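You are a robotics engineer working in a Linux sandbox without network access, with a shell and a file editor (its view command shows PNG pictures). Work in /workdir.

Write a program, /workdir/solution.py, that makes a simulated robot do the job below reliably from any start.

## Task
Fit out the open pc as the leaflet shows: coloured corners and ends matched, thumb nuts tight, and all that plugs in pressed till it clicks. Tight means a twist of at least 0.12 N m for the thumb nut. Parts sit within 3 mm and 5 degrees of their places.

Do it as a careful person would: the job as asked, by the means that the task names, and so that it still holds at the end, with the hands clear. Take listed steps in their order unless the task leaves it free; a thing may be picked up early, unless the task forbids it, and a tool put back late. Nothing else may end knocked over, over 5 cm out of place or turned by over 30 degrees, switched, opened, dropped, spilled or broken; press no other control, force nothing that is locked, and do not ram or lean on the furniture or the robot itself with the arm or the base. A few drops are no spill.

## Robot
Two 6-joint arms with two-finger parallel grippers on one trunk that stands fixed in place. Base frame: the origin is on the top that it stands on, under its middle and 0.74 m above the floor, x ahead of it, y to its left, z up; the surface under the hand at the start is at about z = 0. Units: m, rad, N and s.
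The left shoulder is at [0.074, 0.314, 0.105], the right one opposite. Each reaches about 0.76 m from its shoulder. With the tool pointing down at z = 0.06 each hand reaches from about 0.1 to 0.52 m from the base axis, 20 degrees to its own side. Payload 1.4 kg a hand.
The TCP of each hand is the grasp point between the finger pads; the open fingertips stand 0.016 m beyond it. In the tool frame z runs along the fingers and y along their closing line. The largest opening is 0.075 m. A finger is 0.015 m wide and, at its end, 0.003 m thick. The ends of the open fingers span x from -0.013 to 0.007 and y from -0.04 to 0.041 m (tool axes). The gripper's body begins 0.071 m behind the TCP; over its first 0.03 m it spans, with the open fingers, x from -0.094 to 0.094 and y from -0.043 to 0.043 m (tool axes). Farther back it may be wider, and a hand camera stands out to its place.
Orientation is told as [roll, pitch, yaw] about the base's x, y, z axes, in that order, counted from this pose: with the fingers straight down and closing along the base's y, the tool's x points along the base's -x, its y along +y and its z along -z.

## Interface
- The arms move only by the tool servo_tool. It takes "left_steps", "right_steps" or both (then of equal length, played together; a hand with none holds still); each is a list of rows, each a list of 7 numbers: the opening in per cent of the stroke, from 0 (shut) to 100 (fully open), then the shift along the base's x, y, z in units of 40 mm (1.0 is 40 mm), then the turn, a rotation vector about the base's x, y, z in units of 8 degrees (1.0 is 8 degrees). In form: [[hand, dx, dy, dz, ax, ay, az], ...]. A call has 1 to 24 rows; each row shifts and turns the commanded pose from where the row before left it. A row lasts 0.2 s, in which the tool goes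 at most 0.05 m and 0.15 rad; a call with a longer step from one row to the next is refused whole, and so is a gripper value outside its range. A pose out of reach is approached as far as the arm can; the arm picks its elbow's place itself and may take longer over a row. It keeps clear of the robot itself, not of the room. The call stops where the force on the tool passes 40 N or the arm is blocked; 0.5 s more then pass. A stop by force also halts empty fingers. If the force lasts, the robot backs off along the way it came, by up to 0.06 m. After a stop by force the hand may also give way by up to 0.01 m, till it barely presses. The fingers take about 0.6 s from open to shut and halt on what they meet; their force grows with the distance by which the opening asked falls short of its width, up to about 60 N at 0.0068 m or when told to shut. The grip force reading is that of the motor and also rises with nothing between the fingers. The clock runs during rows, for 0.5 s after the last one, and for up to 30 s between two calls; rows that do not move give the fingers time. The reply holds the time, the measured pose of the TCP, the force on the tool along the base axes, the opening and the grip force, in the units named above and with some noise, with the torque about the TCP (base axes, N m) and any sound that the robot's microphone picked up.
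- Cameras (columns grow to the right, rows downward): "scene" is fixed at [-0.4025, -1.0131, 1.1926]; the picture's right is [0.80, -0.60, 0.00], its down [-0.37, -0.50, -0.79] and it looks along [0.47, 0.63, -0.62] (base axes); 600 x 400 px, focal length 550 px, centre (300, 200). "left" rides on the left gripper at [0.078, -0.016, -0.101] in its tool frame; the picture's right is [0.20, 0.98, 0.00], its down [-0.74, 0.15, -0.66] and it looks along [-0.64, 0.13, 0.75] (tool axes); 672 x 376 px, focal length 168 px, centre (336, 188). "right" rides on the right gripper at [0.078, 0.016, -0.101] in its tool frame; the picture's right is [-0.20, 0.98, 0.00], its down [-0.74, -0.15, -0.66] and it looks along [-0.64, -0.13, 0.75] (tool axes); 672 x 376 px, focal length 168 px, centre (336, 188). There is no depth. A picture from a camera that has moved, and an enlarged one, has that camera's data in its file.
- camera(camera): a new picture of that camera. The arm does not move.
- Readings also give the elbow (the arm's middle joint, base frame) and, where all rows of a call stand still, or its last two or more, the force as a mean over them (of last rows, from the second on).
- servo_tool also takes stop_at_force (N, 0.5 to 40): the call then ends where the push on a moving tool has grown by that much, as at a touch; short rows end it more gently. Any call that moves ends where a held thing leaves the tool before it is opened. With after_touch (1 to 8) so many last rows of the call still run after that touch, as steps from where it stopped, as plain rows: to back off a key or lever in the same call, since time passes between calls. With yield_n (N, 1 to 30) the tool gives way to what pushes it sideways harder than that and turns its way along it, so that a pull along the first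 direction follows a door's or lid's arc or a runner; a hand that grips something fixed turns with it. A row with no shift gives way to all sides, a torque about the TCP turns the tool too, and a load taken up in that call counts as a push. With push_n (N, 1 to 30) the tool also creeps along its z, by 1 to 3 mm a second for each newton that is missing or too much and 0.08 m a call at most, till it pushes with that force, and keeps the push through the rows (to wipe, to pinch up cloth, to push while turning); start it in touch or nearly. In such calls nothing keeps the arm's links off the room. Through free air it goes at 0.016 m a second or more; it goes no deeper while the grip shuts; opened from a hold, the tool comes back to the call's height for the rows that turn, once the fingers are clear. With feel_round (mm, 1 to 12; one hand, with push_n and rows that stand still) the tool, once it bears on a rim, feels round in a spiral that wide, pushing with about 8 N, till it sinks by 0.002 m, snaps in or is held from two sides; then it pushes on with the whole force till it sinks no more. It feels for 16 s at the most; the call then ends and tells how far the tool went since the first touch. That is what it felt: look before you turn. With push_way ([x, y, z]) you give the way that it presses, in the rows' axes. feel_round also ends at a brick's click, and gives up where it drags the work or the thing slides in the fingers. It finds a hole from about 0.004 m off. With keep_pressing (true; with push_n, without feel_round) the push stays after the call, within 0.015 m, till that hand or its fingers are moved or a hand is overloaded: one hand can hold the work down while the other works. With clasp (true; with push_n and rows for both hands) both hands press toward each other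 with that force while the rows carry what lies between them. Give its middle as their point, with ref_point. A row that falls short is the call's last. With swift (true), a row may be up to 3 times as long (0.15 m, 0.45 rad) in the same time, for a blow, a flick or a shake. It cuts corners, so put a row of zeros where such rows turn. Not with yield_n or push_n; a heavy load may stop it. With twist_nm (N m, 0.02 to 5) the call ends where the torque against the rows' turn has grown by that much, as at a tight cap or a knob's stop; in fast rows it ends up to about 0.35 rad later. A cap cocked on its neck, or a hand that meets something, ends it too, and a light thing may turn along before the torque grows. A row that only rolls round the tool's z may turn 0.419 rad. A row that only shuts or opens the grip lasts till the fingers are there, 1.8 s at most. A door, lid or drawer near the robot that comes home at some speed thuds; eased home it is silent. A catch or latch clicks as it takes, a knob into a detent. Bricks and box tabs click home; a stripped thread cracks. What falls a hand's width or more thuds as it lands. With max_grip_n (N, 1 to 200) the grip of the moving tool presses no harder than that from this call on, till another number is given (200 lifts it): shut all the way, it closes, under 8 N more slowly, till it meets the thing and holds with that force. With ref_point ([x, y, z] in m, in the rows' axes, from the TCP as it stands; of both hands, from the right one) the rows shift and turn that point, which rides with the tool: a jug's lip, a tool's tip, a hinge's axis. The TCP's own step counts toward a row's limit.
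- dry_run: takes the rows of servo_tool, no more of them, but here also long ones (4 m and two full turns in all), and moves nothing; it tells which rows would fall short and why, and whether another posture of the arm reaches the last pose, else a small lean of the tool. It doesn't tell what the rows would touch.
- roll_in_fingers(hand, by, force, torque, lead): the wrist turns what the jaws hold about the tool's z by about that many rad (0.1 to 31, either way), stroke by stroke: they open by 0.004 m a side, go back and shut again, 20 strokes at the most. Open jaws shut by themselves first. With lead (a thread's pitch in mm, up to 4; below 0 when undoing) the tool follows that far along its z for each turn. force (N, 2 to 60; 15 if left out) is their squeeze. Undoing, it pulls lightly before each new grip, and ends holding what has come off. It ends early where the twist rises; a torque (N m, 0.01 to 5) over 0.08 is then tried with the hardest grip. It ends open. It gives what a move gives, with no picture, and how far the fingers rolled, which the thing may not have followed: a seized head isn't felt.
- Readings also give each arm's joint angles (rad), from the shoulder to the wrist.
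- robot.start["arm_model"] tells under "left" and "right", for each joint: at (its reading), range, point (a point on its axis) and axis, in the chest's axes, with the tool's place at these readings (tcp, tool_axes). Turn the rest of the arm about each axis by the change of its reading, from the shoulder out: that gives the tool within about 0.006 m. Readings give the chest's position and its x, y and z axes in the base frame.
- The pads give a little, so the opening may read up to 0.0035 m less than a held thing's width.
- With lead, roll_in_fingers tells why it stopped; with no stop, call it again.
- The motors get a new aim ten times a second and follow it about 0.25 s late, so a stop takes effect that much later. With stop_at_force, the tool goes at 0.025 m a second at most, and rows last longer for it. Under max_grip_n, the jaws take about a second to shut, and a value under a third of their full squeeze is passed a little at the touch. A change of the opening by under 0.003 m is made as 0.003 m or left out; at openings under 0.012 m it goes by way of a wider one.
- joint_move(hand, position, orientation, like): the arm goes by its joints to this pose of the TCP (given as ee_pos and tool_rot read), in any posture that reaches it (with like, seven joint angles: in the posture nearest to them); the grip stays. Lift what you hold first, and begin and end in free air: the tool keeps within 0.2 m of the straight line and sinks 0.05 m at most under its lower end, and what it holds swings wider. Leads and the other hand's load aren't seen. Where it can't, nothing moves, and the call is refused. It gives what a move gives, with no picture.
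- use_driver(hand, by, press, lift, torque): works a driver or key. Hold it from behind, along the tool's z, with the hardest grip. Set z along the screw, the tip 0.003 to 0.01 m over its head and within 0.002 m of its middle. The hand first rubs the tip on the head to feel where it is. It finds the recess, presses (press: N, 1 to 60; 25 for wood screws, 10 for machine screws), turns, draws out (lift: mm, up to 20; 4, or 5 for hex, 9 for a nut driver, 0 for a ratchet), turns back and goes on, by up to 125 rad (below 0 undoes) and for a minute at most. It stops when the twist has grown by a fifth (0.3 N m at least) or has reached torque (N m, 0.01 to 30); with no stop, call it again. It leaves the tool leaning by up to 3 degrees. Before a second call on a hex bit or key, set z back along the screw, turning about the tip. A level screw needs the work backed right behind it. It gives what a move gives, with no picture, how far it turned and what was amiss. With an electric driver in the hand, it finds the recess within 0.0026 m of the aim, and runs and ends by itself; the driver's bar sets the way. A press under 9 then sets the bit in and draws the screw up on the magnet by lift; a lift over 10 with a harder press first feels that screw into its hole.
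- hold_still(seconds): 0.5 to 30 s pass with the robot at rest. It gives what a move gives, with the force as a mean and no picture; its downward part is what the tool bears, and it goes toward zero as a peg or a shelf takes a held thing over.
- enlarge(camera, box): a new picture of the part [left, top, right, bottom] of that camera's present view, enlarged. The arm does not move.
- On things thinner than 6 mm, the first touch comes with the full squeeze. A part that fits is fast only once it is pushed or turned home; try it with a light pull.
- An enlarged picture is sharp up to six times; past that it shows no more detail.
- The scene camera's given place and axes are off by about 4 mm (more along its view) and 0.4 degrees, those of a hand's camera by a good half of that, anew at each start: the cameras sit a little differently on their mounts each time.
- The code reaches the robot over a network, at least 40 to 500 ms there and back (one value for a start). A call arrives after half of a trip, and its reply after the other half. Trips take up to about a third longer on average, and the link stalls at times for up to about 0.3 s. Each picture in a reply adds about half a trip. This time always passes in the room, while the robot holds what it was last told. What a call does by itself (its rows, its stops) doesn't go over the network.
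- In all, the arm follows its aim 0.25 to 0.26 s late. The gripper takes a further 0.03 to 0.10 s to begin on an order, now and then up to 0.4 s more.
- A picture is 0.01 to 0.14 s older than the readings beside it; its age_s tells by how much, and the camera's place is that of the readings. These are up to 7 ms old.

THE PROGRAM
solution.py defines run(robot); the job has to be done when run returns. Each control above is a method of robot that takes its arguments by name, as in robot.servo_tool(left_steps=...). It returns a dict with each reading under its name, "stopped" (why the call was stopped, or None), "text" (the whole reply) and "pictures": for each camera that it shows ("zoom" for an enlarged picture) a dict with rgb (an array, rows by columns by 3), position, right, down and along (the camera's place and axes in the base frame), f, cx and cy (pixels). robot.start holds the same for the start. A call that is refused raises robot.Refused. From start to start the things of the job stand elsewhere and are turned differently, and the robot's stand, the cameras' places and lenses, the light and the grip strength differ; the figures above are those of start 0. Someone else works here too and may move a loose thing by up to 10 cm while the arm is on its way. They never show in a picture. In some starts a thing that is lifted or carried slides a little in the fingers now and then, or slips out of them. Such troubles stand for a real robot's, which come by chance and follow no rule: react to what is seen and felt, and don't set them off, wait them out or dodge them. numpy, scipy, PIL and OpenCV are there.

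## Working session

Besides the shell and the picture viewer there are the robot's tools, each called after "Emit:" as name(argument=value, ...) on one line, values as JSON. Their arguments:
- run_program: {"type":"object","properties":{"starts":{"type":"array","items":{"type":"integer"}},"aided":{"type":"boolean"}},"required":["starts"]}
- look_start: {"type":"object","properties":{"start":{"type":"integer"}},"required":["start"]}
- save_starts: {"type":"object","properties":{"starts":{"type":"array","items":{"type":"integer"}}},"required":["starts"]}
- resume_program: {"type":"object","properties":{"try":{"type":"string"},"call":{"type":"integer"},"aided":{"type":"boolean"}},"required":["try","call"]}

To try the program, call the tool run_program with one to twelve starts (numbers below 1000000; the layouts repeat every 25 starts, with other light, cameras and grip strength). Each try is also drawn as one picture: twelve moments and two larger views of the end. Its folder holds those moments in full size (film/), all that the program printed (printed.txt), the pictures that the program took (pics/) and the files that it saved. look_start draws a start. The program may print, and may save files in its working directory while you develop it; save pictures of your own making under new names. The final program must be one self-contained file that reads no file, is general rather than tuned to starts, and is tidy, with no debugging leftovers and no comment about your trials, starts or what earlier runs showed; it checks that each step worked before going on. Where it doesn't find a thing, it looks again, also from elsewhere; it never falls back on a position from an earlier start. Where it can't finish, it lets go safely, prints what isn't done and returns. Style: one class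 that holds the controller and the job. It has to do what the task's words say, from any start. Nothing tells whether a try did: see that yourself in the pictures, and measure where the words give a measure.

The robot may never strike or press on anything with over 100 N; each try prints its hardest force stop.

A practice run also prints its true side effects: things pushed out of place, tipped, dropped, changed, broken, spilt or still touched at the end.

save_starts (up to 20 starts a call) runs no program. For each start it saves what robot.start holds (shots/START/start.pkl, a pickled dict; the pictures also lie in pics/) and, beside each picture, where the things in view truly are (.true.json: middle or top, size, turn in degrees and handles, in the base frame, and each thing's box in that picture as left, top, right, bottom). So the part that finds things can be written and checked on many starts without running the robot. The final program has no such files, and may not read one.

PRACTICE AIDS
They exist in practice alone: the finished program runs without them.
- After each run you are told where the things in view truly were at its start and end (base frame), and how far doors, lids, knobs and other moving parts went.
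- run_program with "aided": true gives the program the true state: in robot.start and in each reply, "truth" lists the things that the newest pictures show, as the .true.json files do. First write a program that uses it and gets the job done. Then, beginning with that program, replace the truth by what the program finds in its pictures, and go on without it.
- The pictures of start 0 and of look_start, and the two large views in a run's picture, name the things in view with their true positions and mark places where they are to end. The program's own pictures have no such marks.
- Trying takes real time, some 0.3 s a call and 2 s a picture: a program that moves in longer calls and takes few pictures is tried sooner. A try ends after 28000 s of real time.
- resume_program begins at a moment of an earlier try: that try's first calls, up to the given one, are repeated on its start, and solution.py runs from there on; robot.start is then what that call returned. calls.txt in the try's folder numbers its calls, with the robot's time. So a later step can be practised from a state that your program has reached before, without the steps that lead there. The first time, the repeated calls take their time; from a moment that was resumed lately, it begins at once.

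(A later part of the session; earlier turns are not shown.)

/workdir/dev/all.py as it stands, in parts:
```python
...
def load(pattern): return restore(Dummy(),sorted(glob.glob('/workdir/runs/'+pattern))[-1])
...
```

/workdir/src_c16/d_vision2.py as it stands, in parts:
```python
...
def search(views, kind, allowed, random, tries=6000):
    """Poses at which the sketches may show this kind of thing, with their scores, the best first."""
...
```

```bash
cd /workdir && python3 - <<'E'
import cv2,numpy as np
fs=['72/v0273_load0','72/v0273_load1','72/v0375_load0','72/v0375_load1','79/v0297_load0','79/v0297_load1']
ims=[cv2.imread('runs/057_start'+f+'.jpg') for f in fs]
cv2.imwrite('/tmp/b.png',np.vstack([np.hstack(ims[i:i+2]) for i in (0,2,4)]))
E
for s in 77 66; do echo "=== $s"; sed -n '/== 2.0/,$p' runs/057_start$s/log.txt | grep -v -E "register|anchored|offer|touch aimed|pressed" | cut -c1-130 | awk '/seen \[/{if(!p){p=1;next}else{p=0}}{print}' | head -64; done
```

```text
=== 77
== 2.0 thumb nut
[104] plan thumb nut holds [0, 6] ends [0.5 1. ] cost 5.9 right hand_over
[104] plan thumb nut holds [8, 13] ends [0.5 1. ] cost 3.1 left insert
[104] plan thumb nut holds [8, 7] ends [0.5 1. ] cost 3.0 left insert
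[104] plan thumb nut holds [0, 6] ends [0.5 1. ] cost 7.0 right hand_over
[109] inspect thumb nut found 0.52 merit 0.36 [ 1.6 -0.5 -1.5 -1.5  0.8 -0.5] at [119.7 -50.2   6.8] rivals 0.14
[119] load thumb nut views 1 found 0.37 width 15.0 [ 0.   0.1  0.  -0.9 -0.5 -0.7]
[119] plan thumb nut holds [1] ends [0.5 1. ] cost 1.6 left insert
[127] load thumb nut views 2 found 0.45 width 15.0 [ 2.1  2.8  2.3 -1.5  0.   2.9]
[131] load thumb nut views 2 found 0.46 width 15.0 [ 0.8  0.   0.9  0.3  0.3 -0.4]
[147] load thumb nut views 2 found 0.38 width 15.0 [ 0.2  0.2  0.3 -0.4 -0.2  0.5]
[147]   seen [ 0.1 -0.8 -0.1  2.3 -0.1  9.5] height 9.6 F [ 0.5 -0.9  4.4] rim
[151] load thumb nut views 2 found 0.50 width 15.0 [-0.5 -0.4 -0.8  0.5 -0.  -0.6]
[163] load thumb nut views 2 found 0.43 width 15.0 [ 3.1  6.4  3.7  0.4  0.2 -1.2]
[163]   seen [ 4.8 -6.9 -0.3  3.7  2.6 12.1] height 12.9 F [-0.9  0.8  3. ] 
[167] load thumb nut views 2 found 0.45 width 15.0 [-0.2 -0.9 -0.2 -0.3  0.   0.4]
[182] load thumb nut views 2 found 0.31 width 15.0 [ 0.  -0.3  0.  -0.2 -0.4  0.6]
[182]   seen [-0.2 -0.5 -0.2 -0.8 -2.1 -0.2] height -0.2 F [-0.1  0.1  2.6] 
[186] load thumb nut views 2 found 0.50 width 15.0 [-0.4  1.1 -0.3  0.2  0.3 -1. ]
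[202] load thumb nut views 2 found 0.43 width 15.0 [-0.2 -2.7 -0.2 -0.4  0.2  0.5]
[202]   seen [-0.7  2.3 -0.4 -3.  -3.   0.3] height 0.5 F [-0.2  0.6  3. ] 
[206] load thumb nut views 2 found 0.49 width 15.0 [-0.6  0.4 -0.5  0.3  0.  -0.6]
Trying again: the thumb nut does not go home.
[212] plan thumb nut holds [1] ends [0.6 1.1] cost 3.3 left insert
[216] load thumb nut views 2 found 0.58 width 15.0 [ 0.4 -6.3  0.   0.  -0.2  0.4]
[216] shown thumb nut refused found 0.55 choice 0 1.00 0.45 0.51 0.31 0.30 0.25 0.29 0.18
[216] plan thumb nut holds [1] ends [0.6 1.3] cost 4.2 left insert
[224] load thumb nut views 2 found 0.52 width 15.0 [-0.5  3.8 -0.4 -1.2  0.2  1.8]
[229] load thumb nut views 2 found 0.43 width 15.0 [-0.5  0.3 -0.3  0.2  0.1 -0.6]
[246] load thumb nut views 2 found 0.43 width 15.0 [-0.   0.8 -0.1 -0.1 -0.5  0.5]
[246]   seen [-0.5 -1.3  0.1  0.  -0.5  9.2] height 9.4 F [-0.3 -1.4  3.3] rim
[250] load thumb nut views 2 found 0.49 width 15.0 [-0.1 -0.  -0.1  0.  -0.1 -0. ]
[263] load thumb nut views 2 found 0.41 width 15.0 [-0.2 -0.5 -0.1  0.1  0.2 -0.1]
[263]   seen [-0.3 -0.2 -0.  -0.2 -0.5  9.4] height 9.5 F [-2.   1.   3.5] rim
[267] load thumb nut views 2 found 0.49 width 15.0 [-0.2 -0.9 -0.1  0.2  0.  -0.2]
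[284] load thumb nut views 2 found 0.45 width 15.0 [ 0.1  0.6  0.2 -0.1  0.2 -0.1]
[284]   seen [ 0.1 -1.4 -0.1  0.  -0.3  9.7] height 9.8 F [-0.6 -0.2  3.1] rim
[288] load thumb nut views 2 found 0.47 width 15.0 [-0.  -0.4 -0.  -0.1 -0.3  0.4]
[302] load thumb nut views 2 found 0.33 width 15.0 [ 0.1  0.5  0.2  0.1  0.2 -0.1]
[302]   seen [ 0.1 -1.5  0.2  2.5 -0.6  9.2] height 9.3 F [-1.5  0.5  3.5] 
[306] load thumb nut views 2 found 0.49 width 15.0 [ 0.3 -0.   0.3 -0.2 -0.3  0.3]
[321] load thumb nut views 2 found 0.40 width 15.0 [-0.2  0.4 -0.2 -0.2  0.   0.1]
[321]   seen [-0.4 -1.1  0.2  1.5  1.3  9.2] height 9.3 F [-0.5  0.6  3.2] rim
[325] load thumb nut views 2 found 0.42 width 15.0 [ 0.  -0.5  0.   0.2  0.  -0.2]
Trying again: the thumb nut does not go home.
[331] plan thumb nut holds [1] ends [0.6 1.1] cost 6.4 left insert
[336] load thumb nut views 2 found 0.58 width 15.0 [ 0.5 -6.9 -0.   1.3 -0.  -1.7]
[336] shown thumb nut refused found 0.56 choice 0 1.00 0.50 0.46 0.22 0.31 0.25 0.15 0.15
[336] plan thumb nut holds [1] ends [0.5 1.3] cost 8.1 left insert
[345] load thumb nut views 2 found 0.38 width 15.0 [-1.3  4.9  0.2 -1.6  0.5  1.7]
[352] load thumb nut views 2 found 0.46 width 15.0 [-0.3  1.4 -0.2  0.2 -0.5  0.4]
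[365] load thumb nut views 2 found 0.36 width 15.0 [-0.5  0.3 -0.4 -0.2  0.2  0.2]
[365]   seen [-0.8 -1.5 -0.1  0.3 -0.3  8.5] height 8.7 F [-1.2  0.6  3.2] rim
[369] load thumb nut views 2 found 0.44 width 15.0 [-0.2 -1.2 -0.2  0.4 -0.2 -0.6]
[385] load thumb nut views 2 found 0.34 width 15.0 [-0.3  0.7 -0.3 -0.2  0.1  0.4]
[385]   seen [-0.7 -1.2  0.  -0.5 -1.   9. ] height 9.1 F [ 0.7 -0.8  3.7] rim
[389] load thumb nut views 2 found 0.43 width 15.0 [-0.2 -1.7 -0.1  0.3  0.1 -0.6]
[401] load thumb nut views 2 found 0.37 width 15.0 [-0.1  1.2 -0.  -0.3 -0.   0.5]
[401]   seen [-0.1 -1.9 -0.3  0.3  0.3  8.6] height 8.8 F [-1.1  1.1  2.7] rim
[405] load thumb nut views 2 found 0.42 width 15.0 [-0.6 -2.6 -0.5  0.5  0.1 -0.9]
[421] load thumb nut views 2 found 0.36 width 15.6 [ 2.5  2.6  2.1 -0.4  0.2  0.9]
[421]   seen [ 3.6 -3.2  0.2  2.5  1.6  3. ] height 3.5 F [0.4 1.2 3.5] in
[422]    press 8 moved [-0.8 -2.2 -0.9] F [0.7 2.4 8.5]
[427] seated thumb nut views 2 found 0.46 [ 1.4 -1.3 -0.2  0.9  0.8  4.3]
=== 66
== 2.0 thumb nut
[105] plan thumb nut holds [4, 6] ends [0.4 inf] cost 3.6 left insert
[105] plan thumb nut holds [1, 0] ends [0.4 inf] cost 11.1 left hand_over
[105] plan thumb nut holds [4, 0] ends [0.4 inf] cost 11.7 left hand_over
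[105] plan thumb nut holds [24, 18] ends [0.4 inf] cost 5.3 right hand_over
[112] inspect thumb nut found 0.71 merit 0.51 [ 0.4 -2.3 -0.1 -0.9  1.7  0.2] at [ 94.8 124.2   6.3] rivals 0.26
[120] load thumb nut views 1 found 0.72 width 15.4 [ 0.1 -0.7 -0.1 -0.4 -0.4  0.7]
[120] plan thumb nut holds [1] ends [0.4 inf] cost 2.3 left insert
[127] load thumb nut views 2 found 0.41 width 15.4 [-0.   0.4  0.1 -0.1  0.   0. ]
[131] load thumb nut views 2 found 0.36 width 15.4 [ 0.   0.4 -0.1 -0.4  0.1  1.1]
[146] load thumb nut views 2 found 0.27 width 15.4 [-0.   0.3  0.  -0.7  0.2  1. ]
[146]   seen [-0.3 -0.  -0.2  0.1 -0.2  5.6] height 5.6 F [0.  2.2 4.3] in
[147]    press 8 moved [-0.6  0.6 -1.5] F [-1.3 -1.2  8. ]
[152] seated thumb nut views 2 found 0.39 [-0.1 -0.3 -0.1  0.1  0.3  4.6]
== 2.1 thumb nut
[152] plan thumb nut holds [1, 0] ends [0.4 inf] cost 11.3 left hand_over
[152] plan thumb nut holds [4, 0] ends [0.4 inf] cost 11.7 left hand_over
[152] plan thumb nut holds [24, 18] ends [0.4 inf] cost 5.4 right hand_over
[159] inspect thumb nut found 0.00 merit 0.00 [-128.1   -0.  -126.4  -19.    -0.    19.3] at [183.7 165.5  32.5] rivals 0.98 0.82
Trying again: the thumb nut is not where it was.
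[178] look_for thumb nut 4 [203.4 283.8   5.4] up [-1.  -0.   0.1] merit 0.45
[178] plan thumb nut holds [1, 0] ends [0.4 inf] cost 11.5 left hand_over
[178] plan thumb nut holds [4, 0] ends [0.5 inf] cost 11.8 left hand_over
[178] plan thumb nut holds [11, 2] ends [0.6 inf] cost 3.2 left insert
[184] inspect thumb nut found 0.45 merit 0.31 [-0.3 -0.   0.  -0.1  0.6 -0.8] at [204.4 284.    5.4] rivals 0.09 1.00
[192] load thumb nut views 1 found 0.37 width 15.4 [-0.1 -0.7 -0.2 -2.2 -0.4  1.3]
[192] plan thumb nut holds [1] ends [0.5 inf] cost 1.7 left insert
[199] load thumb nut views 2 found 0.42 width 15.4 [ 0.3  0.6  0.2 -1.4  0.4  1.5]
[203] load thumb nut views 2 found 0.40 width 15.4 [-0.   0.3 -0.1  0.1  0.2 -0.2]
[216] load thumb nut views 2 found 0.40 width 15.4 [ 0.4 -1.   0.3  0.1 -0.6  0.2]
[216]   seen [ 0.4  0.4 -0.4  1.7  0.   5. ] height 5.1 F [ 2.  -1.2  3.4] in
[217]    press 8 moved [-0.1 -0.9 -1.9] F [-0.7  0.7  8.3]
[222] seated thumb nut views 2 found 0.22 [ 1.6 27.7 -0.1 11.7  2.3  1.1]
Trying again: the thumb nut does not sit well.
[228] plan thumb nut holds [7, 0] ends [0.4 inf] cost 2.7 left insert
[233] inspect thumb nut found 0.41 merit 0.30 [ 6.2 55.7 -6.2 -6.8  2.3  1.4] at [453.7 394.2  35.4] rivals 0.03 1.00
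[233] plan thumb nut holds [0, 0] ends [0.5 inf] cost inf
[233] plan thumb nut holds [0, 0] ends [0.5 inf] cost inf
[233] shove thumb nut cost 15.3 left tip [456.3 412.9  43. ] tilt 16 [16.4 36.5  0. ]
[238] inspect thumb nut found 0.27 merit 0.18 [ 0.4 -0.7  0.1  0.1  1.6  0.1] at [452.1 394.5  35.5] rivals 0.28 0.71
[246] shoved [ 16.   40.3 -10.8] of [16.4 36.5  0. ] F [-4.1 -0.5 -0.4]
[249] inspect thumb nut found 0.34 merit 0.23 [-13.4   0.8  -5.5  -3.2   6.7 -35.2] at [456.8 400.6  35.4] rivals 0.00 1.00
[249] plan thumb nut holds [0, 0] ends [0.7 inf] cost inf
[249] plan thumb nut holds [0, 0] ends [0.5 inf] cost inf
[249] shove thumb nut cost inf
Trying again: the thumb nut lies where no grip was found for it.
[267] look_for thumb nut 4 [458.7 399.1  35.4] up [-1.   0.   0.1] merit 0.20
[273]   closer [458.  398.8  35.4] up [-1.   0.   0.1] merit 0.31
[273] plan thumb nut holds [0, 0] ends [0.7 inf] cost inf
[273] plan thumb nut holds [0, 0] ends [0.8 inf] cost inf
[273] shove thumb nut cost inf
Trying again: the thumb nut lies where no grip was found for it.
[290] look_for thumb nut 4 [459.2 399.4  35.4] up [-1.   0.   0.1] merit 0.21
[297]   closer [459.  398.9  35.4] up [-1.   0.   0.1] merit 0.29
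[297] plan thumb nut holds [0, 0] ends [0.8 inf] cost inf
[297] plan thumb nut holds [0, 0] ends [0.7 inf] cost inf
[297] shove thumb nut cost inf
Trying again: the thumb nut lies where no grip was found for it.
[315] look_for thumb nut 4 [459.1 397.3  35.4] up [-1.  -0.   0.1] merit 0.10
[322]   closer [458.  398.7  35.4] up [-1.   0.   0.1] merit 0.29
[322] plan thumb nut holds [0, 0] ends [0.6 inf] cost inf
[322] plan thumb nut holds [0, 0] ends [0.8 inf] cost inf
[322] shove thumb nut cost inf
Trying again: the thumb nut lies where no grip was found for it.
```

View /tmp/b.png

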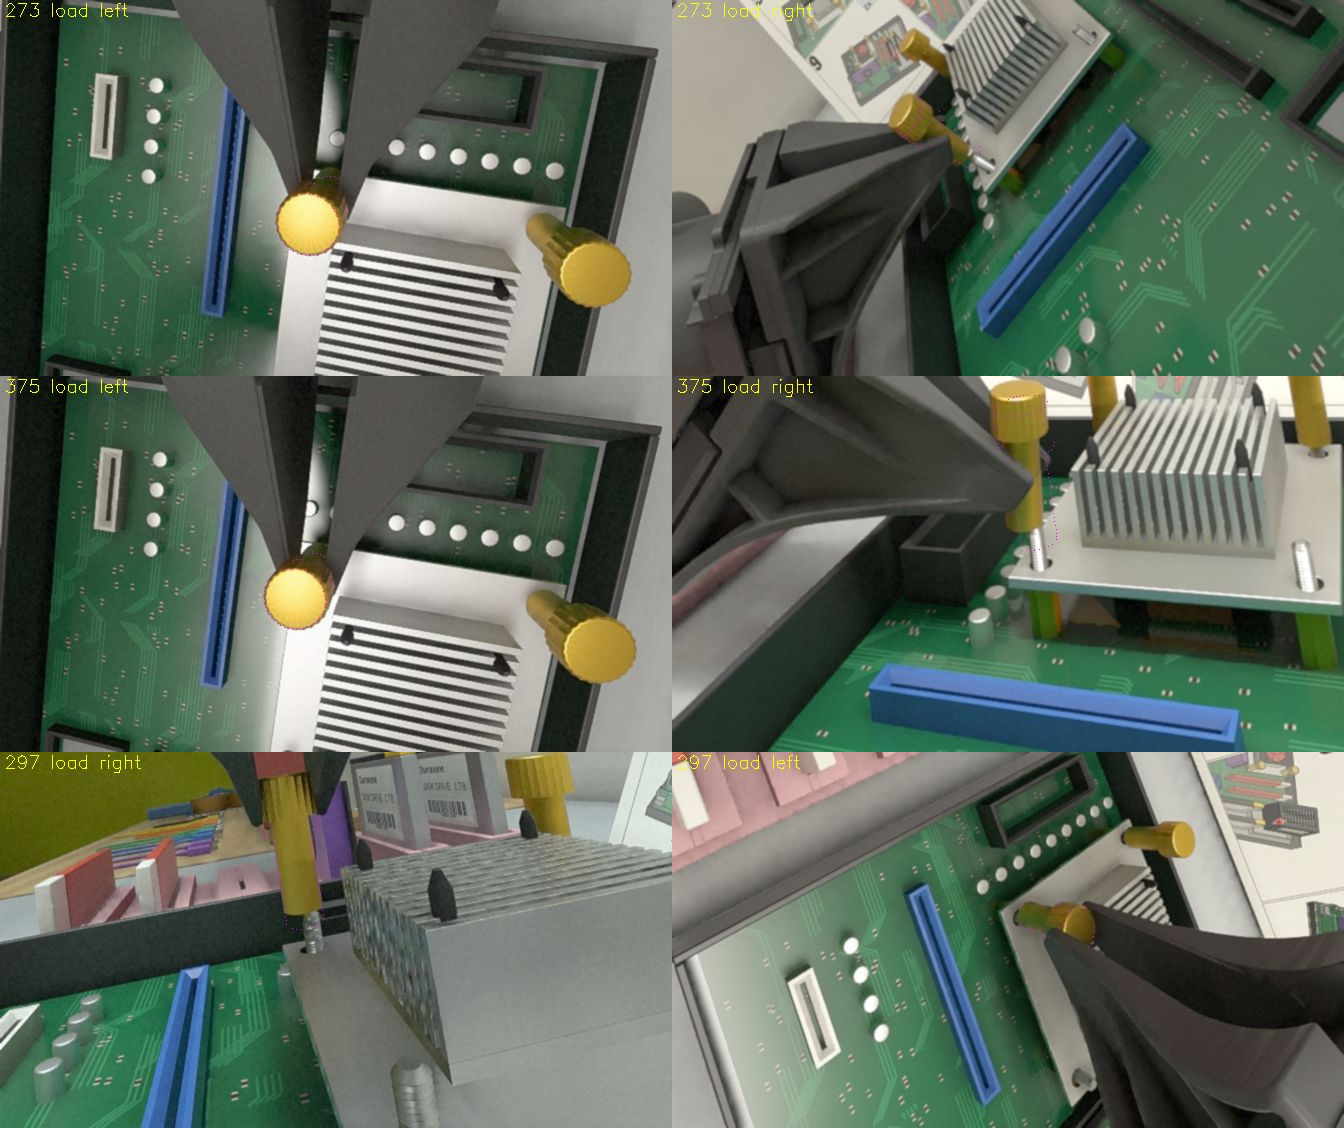

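```bash
cd /workdir && for s in 80; do echo "=== $s"; sed -n '/== 2.1/,$p' runs/057_start$s/log.txt | grep -v -E "register|offer|touch aimed|pressed" | cut -c1-130 | awk '/seen \[/{if(!p){p=1;next}else{p=0}}{print}' | head -75; done; for s in 69 68 73 64; do echo "== $s"; grep -E "^==|Trying|seated thumb|shown" runs/057_start$s/log.txt | sed -n '/== 1.0/,$p' | cut -c1-110; done
```

```text
=== 80
== 2.1 thumb nut
[203] plan thumb nut holds [0, 0] ends [0.4 1. ] cost inf
[203] plan thumb nut holds [7, 11] ends [0.4 1. ] cost 5.3 left insert
[203] plan thumb nut holds [0, 0] ends [0.4 1. ] cost inf
[203] plan thumb nut holds [3, 5] ends [0.4 1. ] cost 10.4 right hand_over
[203] plan thumb nut holds [15, 5] ends [0.4 1. ] cost 6.8 left hand_over
[210] inspect thumb nut found 0.54 merit 0.38 [-0.3 -0.   0.   0.2  2.3  1.8] at [ 179.4 -258.2    5.4] rivals 0.18 1.00
[225] load thumb nut views 1 found 0.50 width 15.4 [ 0.1 -0.3  0.  -1.6  0.5  1.2]
[225] plan thumb nut holds [1] ends [0.4 1. ] cost 1.8 left insert
[231] load thumb nut views 2 found 0.49 width 15.4 [ 0.2  0.6  0.2  0.8  0.  -1.3]
[234] load thumb nut views 2 found 0.42 width 15.4 [ 0.1 -0.3  0.1 -0.2  0.   0.2]
[253] load thumb nut views 2 found 0.38 width 15.4 [ 0.1 -0.5  0.1 -0.1  0.   0.6]
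[253]   seen [-0.  -0.1 -0.3  0.4 -1.1  4.3] height 4.4 F [ 0.7 -1.1  3.1] in
[254]    press 8 moved [-1.4  0.2 -2. ] F [ 3.2 -2.5  7.7]
[259] seated thumb nut views 2 found 0.44 [-2.1 -5.8  0.   4.  -1.9  2.8]
Trying again: the thumb nut does not sit well.
[261] anchored [ 0.  -0.  -0.   0.1 -0.1  0.2] F [-0.6  0.2 -0.3]
[264] anchored [ 0.  -0.   0.  -0.1  0.   0.1] F [ 0.  -0.1 -0.7]
[265] plan thumb nut holds [22, 6] ends [0.5 1.1] cost 1.0 left insert
[269] inspect thumb nut found 0.44 merit 0.33 [ 2.1  5.7 -0.1 -3.7  2.5  2.3] at [451.8  79.5  34.5] rivals 1.00
[269] plan thumb nut holds [21, 5] ends [0.7 1.1] cost 1.4 left insert
[273] inspect thumb nut found 0.46 merit 0.33 [ 0.1  0.1 -0.6 -0.1 -0.3  0.1] at [452.   79.1  34.6] rivals 1.02
[282] load thumb nut views 1 found 0.29 width 15.4 [ 0.5 -2.  -0.1  0.1  0.  -0.5]
[282] plan thumb nut holds [1] ends [0.6 1.2] cost 0.5 left insert
[298] PC MOVED [ 0.   0.   1.8 13.2 -3.1  0. ]
[299] load thumb nut views 2 found 0.22 width 15.4 [-0.3  0.9  0.1  1.7  0.2  0.1]
[302] STOPPED stopped in row 7 (left hand): the held thing left the tool; the commanded pose is now the measured one
[303] anchored [-0.2 -0.2  0.1 -0.9  0.7 -0.2] F [-0.7  0.3 -0.6]
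Trying again: the thumb nut slipped out of the fingers.
[306] anchored [0. 0. 0. 0. 0. 0.] F [ 1.2 -0.5 -1.1]
[309] anchored [0. 0. 0. 0. 0. 0.] F [-1.  -0.5 -1.2]
[323] look_for thumb nut 4 [404.   70.3  37. ] up [0. 0. 1.] merit 0.31
[331]   closer [404.4  69.7  39.6] up [ 0. -0.  1.] merit 0.20
[331] look_for thumb nut 4 nothing
[350] look_for thumb nut 6 [429.5 152.4  31.7] up [-0.3 -0.   1. ] merit 0.18
[358]   closer nothing
[358] look_for thumb nut 6 nothing
[378] look_for thumb nut 6 [406.   70.2  30. ] up [-0. -0.  1.] merit 0.11
[386]   closer [403.9  69.7  39.1] up [-0. -0.  1.] merit 0.25
[386] plan thumb nut holds [22, 7] ends [0.9 1.3] cost 1.6 left insert
[392] inspect thumb nut found 0.22 merit 0.15 [  -4.4   -0.5 -179.9   -1.2    0.2    0.9] at [402.9  69.   40. ] rivals 1.00 0.87
[404] load thumb nut views 1 found 0.20 width 15.4 [-0.1  1.1  0.1 -0.6 -0.  -0.4]
[407] load thumb nut views 2 found 0.15 width 15.4 [-0.   0.7  0.  -0.3 -0.  -0.7]
[407] plan thumb nut holds [1] ends [0.8 1.4] cost 1.2 left insert
[410] HEARD thud
Trying again: the seat of the thumb nut could not be made out.
[416] anchored [ 0.   0.1  0.   0.5 -0.2 -0.3] F [0.7 0.5 0.2]
[420] anchored [ 0.   0.  -0.1  0.1  0.   0.2] F [-0.5  0.5 -0.3]
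[433] PC MOVED [  0.    0.  -24.5  10.   42.6   0. ]
[433] plan thumb nut holds [1] ends [1.2 1. ] cost 1.9 left insert
[442] load thumb nut views 2 found 0.03 width 15.4 [-0.   0.3  0.   0.8  0.1 -0.4]
[449] load thumb nut views 2 found 0.47 width 15.4 [  0.6 -45.2  -0.8   3.2   0.3   2.5]
[449] shown thumb nut  found 0.47 choice 0 1.00 0.29 0.31 0.19 0.24 0.20 0.28
[449] plan thumb nut holds [1] ends [1.1 1.3] cost 10.2 left hand_over
[456] load thumb nut views 2 found 0.38 width 15.4 [ 0.1 -0.9 -0.  -0.2 -0.   0.3]
[472] load thumb nut views 1 found 0.30 width 9.8 [ 0.2 -0.9  0.1  1.9 -0.5 -0.8]
[472] plan thumb nut holds [1] ends [1.3 1.1] cost 5.9 right hand_over
[479] load thumb nut views 2 found 0.52 width 9.8 [ 0.4  0.   0.4  0.4  0.  -0.5]
[494] load thumb nut views 1 found 0.44 width 15.4 [ 0.2  0.8 -0.1  2.8  0.1 -1.2]
[494] plan thumb nut holds [1] ends [1.2 1.4] cost 1.3 left insert
[501] load thumb nut views 2 found 0.45 width 15.4 [-0.4  0.6  0.2 -0.2 -0.1 -0.2]
[506] load thumb nut views 2 found 0.52 width 15.4 [ 0.5  0.5 -0.2 -0.3  0.3  0. ]
[522] load thumb nut views 2 found 0.47 width 15.4 [ 0.2  0.4 -0.1 -0.2  0.2  0.3]
[522]   seen [-0.1 -0.5 -0.1  0.2 -0.3  4.9] height 4.9 F [ 0.1 -1.3  6.8] in
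[523]    press 8 moved [ 0.1  1.2 -0.8] F [ 4.4 -3.4  8.9]
[528] seated thumb nut views 2 found 0.61 [ 0.9 -0.  -0.1  0.3  0.1  4.7]
[530] anchored [-0.   0.   0.   0.   0.   0.1] F [ 0.4 -1.   0.7]
[533] anchored [ 0.   0.1  0.   0.4 -0.1 -0.1] F [-0.4  0.8 -0.1]
audit pct 50 90 99 [ 2.5 10.8 49.5  0.4  1.5  9.1]
RESULT 0.0:46 1.0:49 2.0:100 2.1:325/3 calls 534 time 1219 cpu 72
== 69
== 1.0 large heat sink
== 2.0 thumb nut
Trying again: the thumb nut is not where it was.
[326] seated thumb nut views 2 found 0.48 [ 0.1  0.2  0.1 -0.4  0.1  4.5]
== 2.1 thumb nut
[406] seated thumb nut views 2 found 0.48 [-0.4  0.2  0.3 -0.1  0.1  4.7]
== 2.2 thumb nut
== 68
== 1.0 large heat sink
== 2.0 thumb nut
[157] seated thumb nut views 2 found 0.32 [-0.1 -0.4 -0.2 -0.5 -1.2  5.2]
== 2.1 thumb nut
[191] shown thumb nut  found 0.33 choice 0 1.00 0.55 0.59 0.26 0.52 0.24 0.34 0.31
[264] seated thumb nut views 2 found 0.42 [-0.4  0.5  0.1 -0.2  0.3  4.6]
== 2.2 thumb nut
Trying again: the thumb nut is not where it was.
Trying again: the thumb nut is not where it was.
[433] shown thumb nut  found 0.30 choice 0 1.00 0.36 0.41 0.34 0.37 0.28 0.27
[461] seated thumb nut views 2 found 0.35 [ 0.  -0.4  0.3  0.2 -0.2  4.8]
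== 2.3 thumb nut
== 73
== 1.0 large heat sink
== 2.0 thumb nut
Trying again: the right arm was held up (right hand out of reach, approached as far as the arm can).
Trying again: the right arm was held up (right hand out of reach, approached as far as the arm can).
[204] seated thumb nut views 2 found 0.48 [ 0.7  0.6 -0.2 -0.6  0.6  4.5]
== 2.1 thumb nut
Trying again: the right arm was held up (right hand out of reach, approached as far as the arm can).
[260] seated thumb nut views 2 found 0.32 [-11.   -9.    0.1   7.4  -4.7   7.5]
Trying again: the thumb nut does not sit well.
[318] seated thumb nut views 2 found 0.48 [-0.2 -0.2 -0.3 -0.1 -0.2  4.3]
== 2.2 thumb nut
[386] seated thumb nut views 2 found 0.42 [-0.5 -1.2  0.5 -0.3 -4.3  3.2]
Trying again: the thumb nut does not sit well.
[439] seated thumb nut views 2 found 0.42 [ 0.1 -0.1 -0.4 -0.1 -0.2  4.6]
== 2.3 thumb nut
[509] seated thumb nut views 2 found 0.58 [ 0.1  0.2 -0.   0.4  0.3  4.5]
== 64
== 1.0 large heat sink
Trying again: the large heat sink is not where it was.
Trying again: the seat of the large heat sink could not be made out.
== 2.0 thumb nut
[206] seated thumb nut views 2 found 0.43 [-0.4 -0.   0.  -0.2 -0.6  5. ]
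[270] seated thumb nut views 2 found 0.46 [-0.1  0.  -0.1  0.3  0.  -0.1]
== 2.1 thumb nut
[355] seated thumb nut views 2 found 0.44 [0.  0.6 0.1 0.  0.3 4.6]
[415] seated thumb nut views 2 found 0.43 [-0.2 -0.4  0.1  0.3 -0.5  0. ]
== 2.2 thumb nut
[499] seated thumb nut views 2 found 0.45 [ 0.3 -0.6  0.5  0.2 -0.1  4.8]
```

```bash
cd /workdir && grep -E "^\[(23[0-4]|25[2-3])\]" runs/057_start80/log.txt | cut -c1-120; grep -E "^\[(19[89]|20[23]|21[56])\]" runs/057_start66/log.txt | cut -c1-120; grep -E "^\[(24[0-9]|25[0-5]|36[0-9]|37[0-9]|38[01])\]" runs/057_start73/log.txt | cut -c1-120; grep -E "^\[(36[2-3]|37[45])\]" runs/057_start72/log.txt | cut -c1-120;  grep -E "^\[(27[4-9]|29[67])\]" runs/057_start79/log.txt | cut -c1-120; python3 - <<'E'
import cv2,numpy as np,glob
g=lambda s,lo,hi,k:[f for f in sorted(glob.glob(f'runs/057_start{s}/v*_load{k}.jpg')) if lo<=int(f.split('/v')[-1][:4])<=hi][-1]
fs=[g(s,lo,hi,k) for s,lo,hi in ((80,250,254),(66,214,217),(73,245,256),(73,370,382)) for k in (0,1)]
ims=[cv2.imread(f) for f in fs]
cv2.imwrite('/tmp/b.png',np.vstack([np.hstack(ims[i:i+2]) for i in (0,2,4,6)]))
E
```

```text
[230]    register left found 0.41 [-0.  0.  0.] [ 0.5 -1.5 -0.4]
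[231]    register right found 0.42 [ 0.  -0.1  0.1] [ 0.1  0.3 -0.4]
[231] load thumb nut views 2 found 0.49 width 15.4 [ 0.2  0.6  0.2  0.8  0.  -1.3]
[233]    register left found 0.43 [-0.  0. -0.] [ 0.7 -1.6 -0.6]
[234]    register right found 0.38 [ 0.  -0.1  0.1] [ 0.1  0.5 -0.5]
[234]    register right found 0.50 [ 0.1 -0.2  0.2] [-0.2  0.6  0. ]
[234] load thumb nut views 2 found 0.42 width 15.4 [ 0.1 -0.3  0.1 -0.2  0.   0.2]
[252]    register left found 0.45 [ 0.   0.  -0.1] [ 0.7 -1.8  0.2]
[253]    register right found 0.34 [-0.  -0.1  0.2] [-0.1  0.9 -0.7]
[253]    register right found 0.50 [ 0.  -0.2  0.3] [-0.4  1.  -0.1]
[253] load thumb nut views 2 found 0.38 width 15.4 [ 0.1 -0.5  0.1 -0.1  0.   0.6]
[253]   seen [-0.  -0.1 -0.3  0.4 -1.1  4.3] height 4.4 F [ 0.7 -1.1  3.1] in
[198]    register left found 0.39 [-0.1 -0.2 -0.1] [ 3.  -1.4 -2.7]
[198]    register left found 0.61 [ 0.1  0.1 -0. ] [ 2.9 -1.2 -1.1]
[199]    register right found 0.45 [ 0.3 -0.1  0.3] [0.9 1.  0.9]
[199] load thumb nut views 2 found 0.42 width 15.4 [ 0.3  0.6  0.2 -1.4  0.4  1.5]
[202]    register left found 0.37 [ 0.1 -0.1 -0. ] [ 2.6 -1.3 -0.5]
[202]    register left found 0.57 [0.1 0.1 0. ] [ 2.8 -1.3 -0.9]
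[203]    register right found 0.44 [ 0.3 -0.1  0.3] [0.7 1.  1.1]
[203] load thumb nut views 2 found 0.40 width 15.4 [-0.   0.3 -0.1  0.1  0.2 -0.2]
[215]    register left found 0.39 [-0.1 -0.1 -0.2] [ 2.9 -0.8 -1.6]
[215]    register left found 0.58 [ 0.2  0.1 -0. ] [ 2.7 -0.6  0. ]
[216]    register right found 0.43 [ 0.3 -0.1  0.3] [0.1 1.2 0.8]
[216] load thumb nut views 2 found 0.40 width 15.4 [ 0.4 -1.   0.3  0.1 -0.6  0.2]
[216]   seen [ 0.4  0.4 -0.4  1.7  0.   5. ] height 5.1 F [ 2.  -1.2  3.4] in
[240]    register left found 0.43 [-0.2 -0.2 -0.4] [ 1.4 -3.2 -1.3]
[241]    register right found 0.38 [ 0.3 -0.   0.6] [-1.5  2.6 -0.4]
[241]    register right found 0.52 [0.3 0.  0.4] [-0.3  2.2 -1.4]
[241] load thumb nut views 2 found 0.44 width 15.4 [ 0.1 -0.4  0.2 -0.7  0.1  1. ]
[252] touch aimed [0. 0.] 
[252]   seen [-0.1 -0.9 -0.4  1.1 -1.   2.5] height 2.5 F [ 2.1 -2.7  2.6] in
[253]    register left found 0.44 [-0.1 -0.2 -0.6] [ 1.  -3.8 -0.5]
[254]    register right found 0.34 [ 0.2 -0.   0.7] [-1.2  3.1 -0.3]
[254]    register right found 0.48 [0.3 0.1 0.4] [-0.3  2.6 -1.2]
[254] load thumb nut views 2 found 0.47 width 15.4 [ 0.1 -1.2  0.1  0.2  0.2  0.5]
[254]   seen [ 0.1  0.3 -0.5  0.1 -1.2  3. ] height 3.1 F [ 2.1 -2.7  2.6] in
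[255]    press 8 moved [-0.8  1.  -2. ] F [ 2.7 -1.9  9.2]
[255] pressed 8 F [ 2.7 -1.9  9.2] silent
[360]    register left found 0.33 [0.2 0.1 0.2] [ 1.3 -0.3  0.8]
[360]    register left found 0.37 [0.2 0.1 0.2] [ 1.2 -0.2  1. ]
[361]    register right found 0.44 [0.2 0.2 0.4] [-1.1  0.2 -0.1]
[361] load thumb nut views 2 found 0.49 width 15.4 [-0.2 -0.6  0.  -0.1 -0.   0.6]
[369]    register left found 0.30 [0.2 0.1 0.2] [ 1.3 -0.4  0.7]
[369]    register left found 0.34 [0.1 0.1 0.2] [ 1.3 -0.3  0.8]
[370]    register right found 0.44 [0.2 0.2 0.5] [-1.6  0.4 -0.2]
[370] load thumb nut views 2 found 0.55 width 15.4 [-0.2  0.   0.   0.1 -0.1 -0.1]
[378] touch aimed [0. 0.] 
[378]   seen [ 0.   0.2  0.1 -0.1 -0.2  4.1] height 4.1 F [ 1.2 -0.2  5.9] in
[379]    register left found 0.19 [-1.1 -0.2 -0.4] [0.5 7.8 2.8]
[379]    register left found 0.33 [0.1 0.  0.2] [ 1.5 -0.6  0.9]
[380]    register right found 0.41 [0.2 0.2 0.5] [-1.7  0.4 -0.2]
[380] load thumb nut views 2 found 0.49 width 15.4 [-0.3  0.5  0.  -0.1 -0.   0.2]
[380]   seen [-0.3 -0.2  0.1 -0.3 -0.4  4.2] height 4.3 F [ 1.2 -0.2  5.9] in
[381]    press 8 moved [-1.4  0.4 -0.8] F [-0.3  1.2  7. ]
[381] pressed 8 F [-0.3  1.2  7. ] silent
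[362]    register left found 0.42 [ 0.1  0.1 -0.1] [ 1.4  0.3 -0.7]
[363]    register right found 0.43 [-0.1  0.1  0.1] [-2.   0.5 -0.3]
[363] load thumb nut views 2 found 0.10 width 9.8 [ 0.  -0.1  0.   0.2  0.  -0.2]
[374]    register left found 0.40 [-0.   0.1 -0.2] [ 1.5 -0.  -0.3]
[375]    register right found 0.39 [-0.1  0.1  0.1] [-2.5  0.8 -0.2]
[375]    register right found 0.53 [-0.1  0.1 -0.2] [-1.3  1.8 -1. ]
[375] load thumb nut views 2 found 0.10 width 9.8 [ 0.  -0.5  0.   0.1  0.1 -0.3]
[375]   seen [ 0.6 -0.4  0.1  1.2  0.1  5.8] height 5.9 F [-0.3 -0.5  4.1] in
[274]    register right found 0.43 [ 0.1  0.5 -0. ] [ 0.7  0.5 -0.3]
[275]    register left found 0.34 [-0.1  0.2 -0.4] [ 0.2  0.5 -0.1]
[275]    register left found 0.37 [-0.1  0.2 -0.4] [ 0.3  0.4 -0.4]
[275] load thumb nut views 2 found 0.40 width 15.3 [-0.2  0.8  0.3  2.  -0.4  2.9]
[278]    register right found 0.42 [-0.3  0.4  0. ] [ 0.7  0.7 -0.4]
[279]    register left found 0.34 [-0.1  0.3 -0.4] [ 0.1  0.4 -0.1]
[279]    register left found 0.38 [-0.1  0.2 -0.3] [ 0.2  0.4 -0.3]
[279] load thumb nut views 2 found 0.33 width 15.3 [ 0.1 -0.1 -0.2  0.2  0.2 -0.9]
[296]    register right found 0.35 [-0.1  0.2 -0.4] [ 1.2 -0.   1.1]
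[296]    register right found 0.30 [ 0.2  0.2 -0.3] [0.6 2.  0.1]
[297]    register left found 0.35 [-0.1  0.2 -0.4] [ 0.1  0.2 -0.1]
[297]    register left found 0.38 [-0.1  0.2 -0.4] [ 0.2  0.2 -0.3]
[297] load thumb nut views 2 found 0.30 width 15.3 [-0.1 -0.1  0.2  0.4 -0.2  1.9]
[297]   seen [-0.  -0.6 -0.3  1.9 -1.1  6.3] height 6.4 F [1.3 1.1 4.4] in
```

View /tmp/b.png

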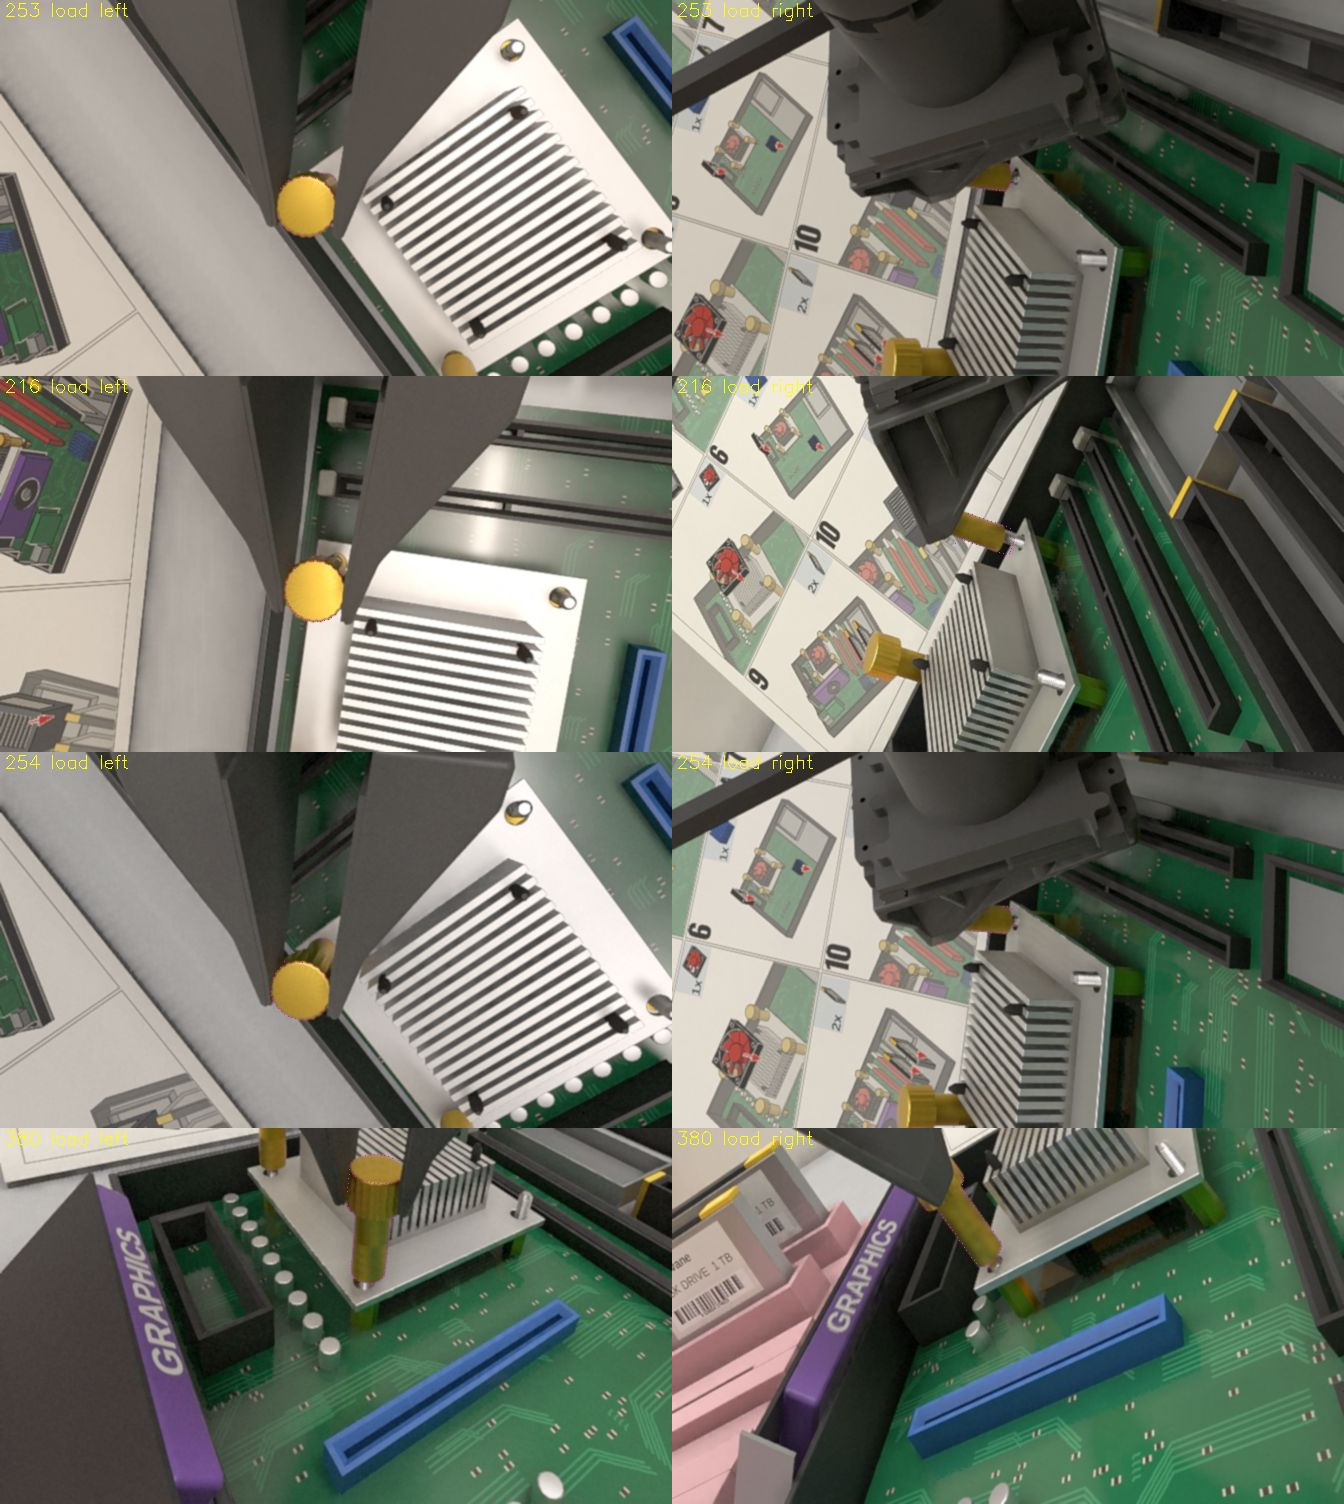

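```bash
cd /workdir; grep -n -A22 "def feel_in" src/*.py | cut -d- -f3- | cut -c1-190; grep -n -A22 "def press" src/*.py | cut -d- -f3- | cut -c1-190; grep -n -A8 "^def nut_shape" src/c_models.py; python3 - <<'E'
import glob,re
n=0
for f in sorted(glob.glob('runs/*/log.txt')):
    cur=''
    for l in open(f):
        if l.startswith('=='): cur=l
        if 'thumb nut' in cur and re.search(r'\] +(feel|felt)',l):
            n+=1
            if n<25: print(f[5:-8],l[:200].rstrip())
print(n)
E
grep -h -A3 '"thumb nut"' shots/0/pics/*.true.json | head -0; python3 -c "
import json,glob
for t in json.load(open(sorted(glob.glob('/workdir/shots/0/pics/*.true.json'))[1]))['things']:
    if 'nut' in t['name']: print(t)" | head -2
```

```text
src/k_work.py:52:    def feel_in(self, arm):
        """Bears the held part on a rim and feels round till it sinks in; the command leads so that the hand keeps its tilt."""
        self.ease(arm, arm.joints + deflection(arm.side, arm.joints, -FEEL * UP), 1)
        reply = self.send(arm, np.zeros((0, 4, 4)), 2, push_n=FEEL + 2, feel_round=3, push_way=list(-UP))
        trace('felt', 'F', arm.force, {k: v for k, v in reply.items() if k not in ('text', 'pictures') and not k.startswith(('left_', 'right_', 'chest'))})  #dbg
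        if not reply["halt"]:
            self.anchor(arm)
        arm.trim = np.zeros(6)

    def press(self, arm, most, aside, clicks):
        """Presses the held part down ever harder, and with a force aside, till more clicks are heard or the force is at its most."""
        joints = arm.joints
        lean = lambda force: self.ease(arm, joints + deflection(arm.side, joints, force), 2)
        for force in (8, 16, 22, 27, 31, 35, 38, 41, 44, 47, 50):
            borne = arm.force[Z]
            halted = lean(aside - force * UP)["halt"] or (force > 31 and arm.force[Z] < borne - 12)
            trace('   press', force, 'moved', (self.tool(arm) - self.links(arm, joints).tool)[:3, 3] / MM, 'F', arm.force, level=1.5)  #dbg
            if halted or self.clicks > clicks or arm.force[Z] > most or force > 1.4 * most:
                break
        trace('pressed', force, 'F', arm.force, 'click' if self.clicks > clicks else 'silent')  #dbg
        if force > 31:
            self.anchor(arm)
        elif force > 8 and not halted:
src/k_work.py:61:    def press(self, arm, most, aside, clicks):
        """Presses the held part down ever harder, and with a force aside, till more clicks are heard or the force is at its most."""
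        joints = arm.joints
        lean = lambda force: self.ease(arm, joints + deflection(arm.side, joints, force), 2)
        for force in (8, 16, 22, 27, 31, 35, 38, 41, 44, 47, 50):
            borne = arm.force[Z]
            halted = lean(aside - force * UP)["halt"] or (force > 31 and arm.force[Z] < borne - 12)
            trace('   press', force, 'moved', (self.tool(arm) - self.links(arm, joints).tool)[:3, 3] / MM, 'F', arm.force, level=1.5)  #dbg
            if halted or self.clicks > clicks or arm.force[Z] > most or force > 1.4 * most:
                break
        trace('pressed', force, 'F', arm.force, 'click' if self.clicks > clicks else 'silent')  #dbg
        if force > 31:
            self.anchor(arm)
        elif force > 8 and not halted:
            lean(-3 * UP)
        self.relax(arm)

    def withdraw(self, arm, shift, rest=0):
        """Moves the hand straight by this shift; it turns where the arm can't keep it as it is."""
        if length(shift) > MM:
            joints = self.displaced(arm, self.tool(arm), np.linspace(0, 1, 9)[1:, None] * shift)
            arm.trim = FRICTION / STIFFNESS * np.tanh((joints[-1] - arm.joints) / 0.02)
            if arm.load:
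84:def nut_shape():
85-    return body(rod("yellow", 0, 0, [(0, 5.4), (26.1, 5.4)], 24) + rod("yellow", 0, 0, [(26.1, 8.35), (38, 8.15)], 24))
86-
87-
88-def cooler_fan_shape():
89-    solids = box("black", (-28, 28), (-28, 28), (0, 15))
90-    solids += rod("any", 0, 0, [(-0.05, 26), (15.05, 26)], 32) + rod("red", 0, 0, [(-0.1, 11), (15.1, 11)], 24)
91-    for i, j in SIGNS:
92-        solids += rod("any", 22.5 * i, 22.5 * j, [(-0.05, 2.5), (15.05, 2.5)], 12)
0
{'name': 'thumb nut', 'centre': [0.201, 0.102, 0.008], 'size': [0.017, 0.017, 0.038], 'yaw': 88.0, 'tilt': 83, 'foot_top_z': [-0.003, 0.018]}
{'name': 'thumb nut', 'centre': [0.42, -0.264, 0.008], 'size': [0.017, 0.017, 0.038], 'yaw': -79.0, 'tilt': 83, 'foot_top_z': [-0.003, 0.018], 'box': [351, 130, 381, 149]}
```

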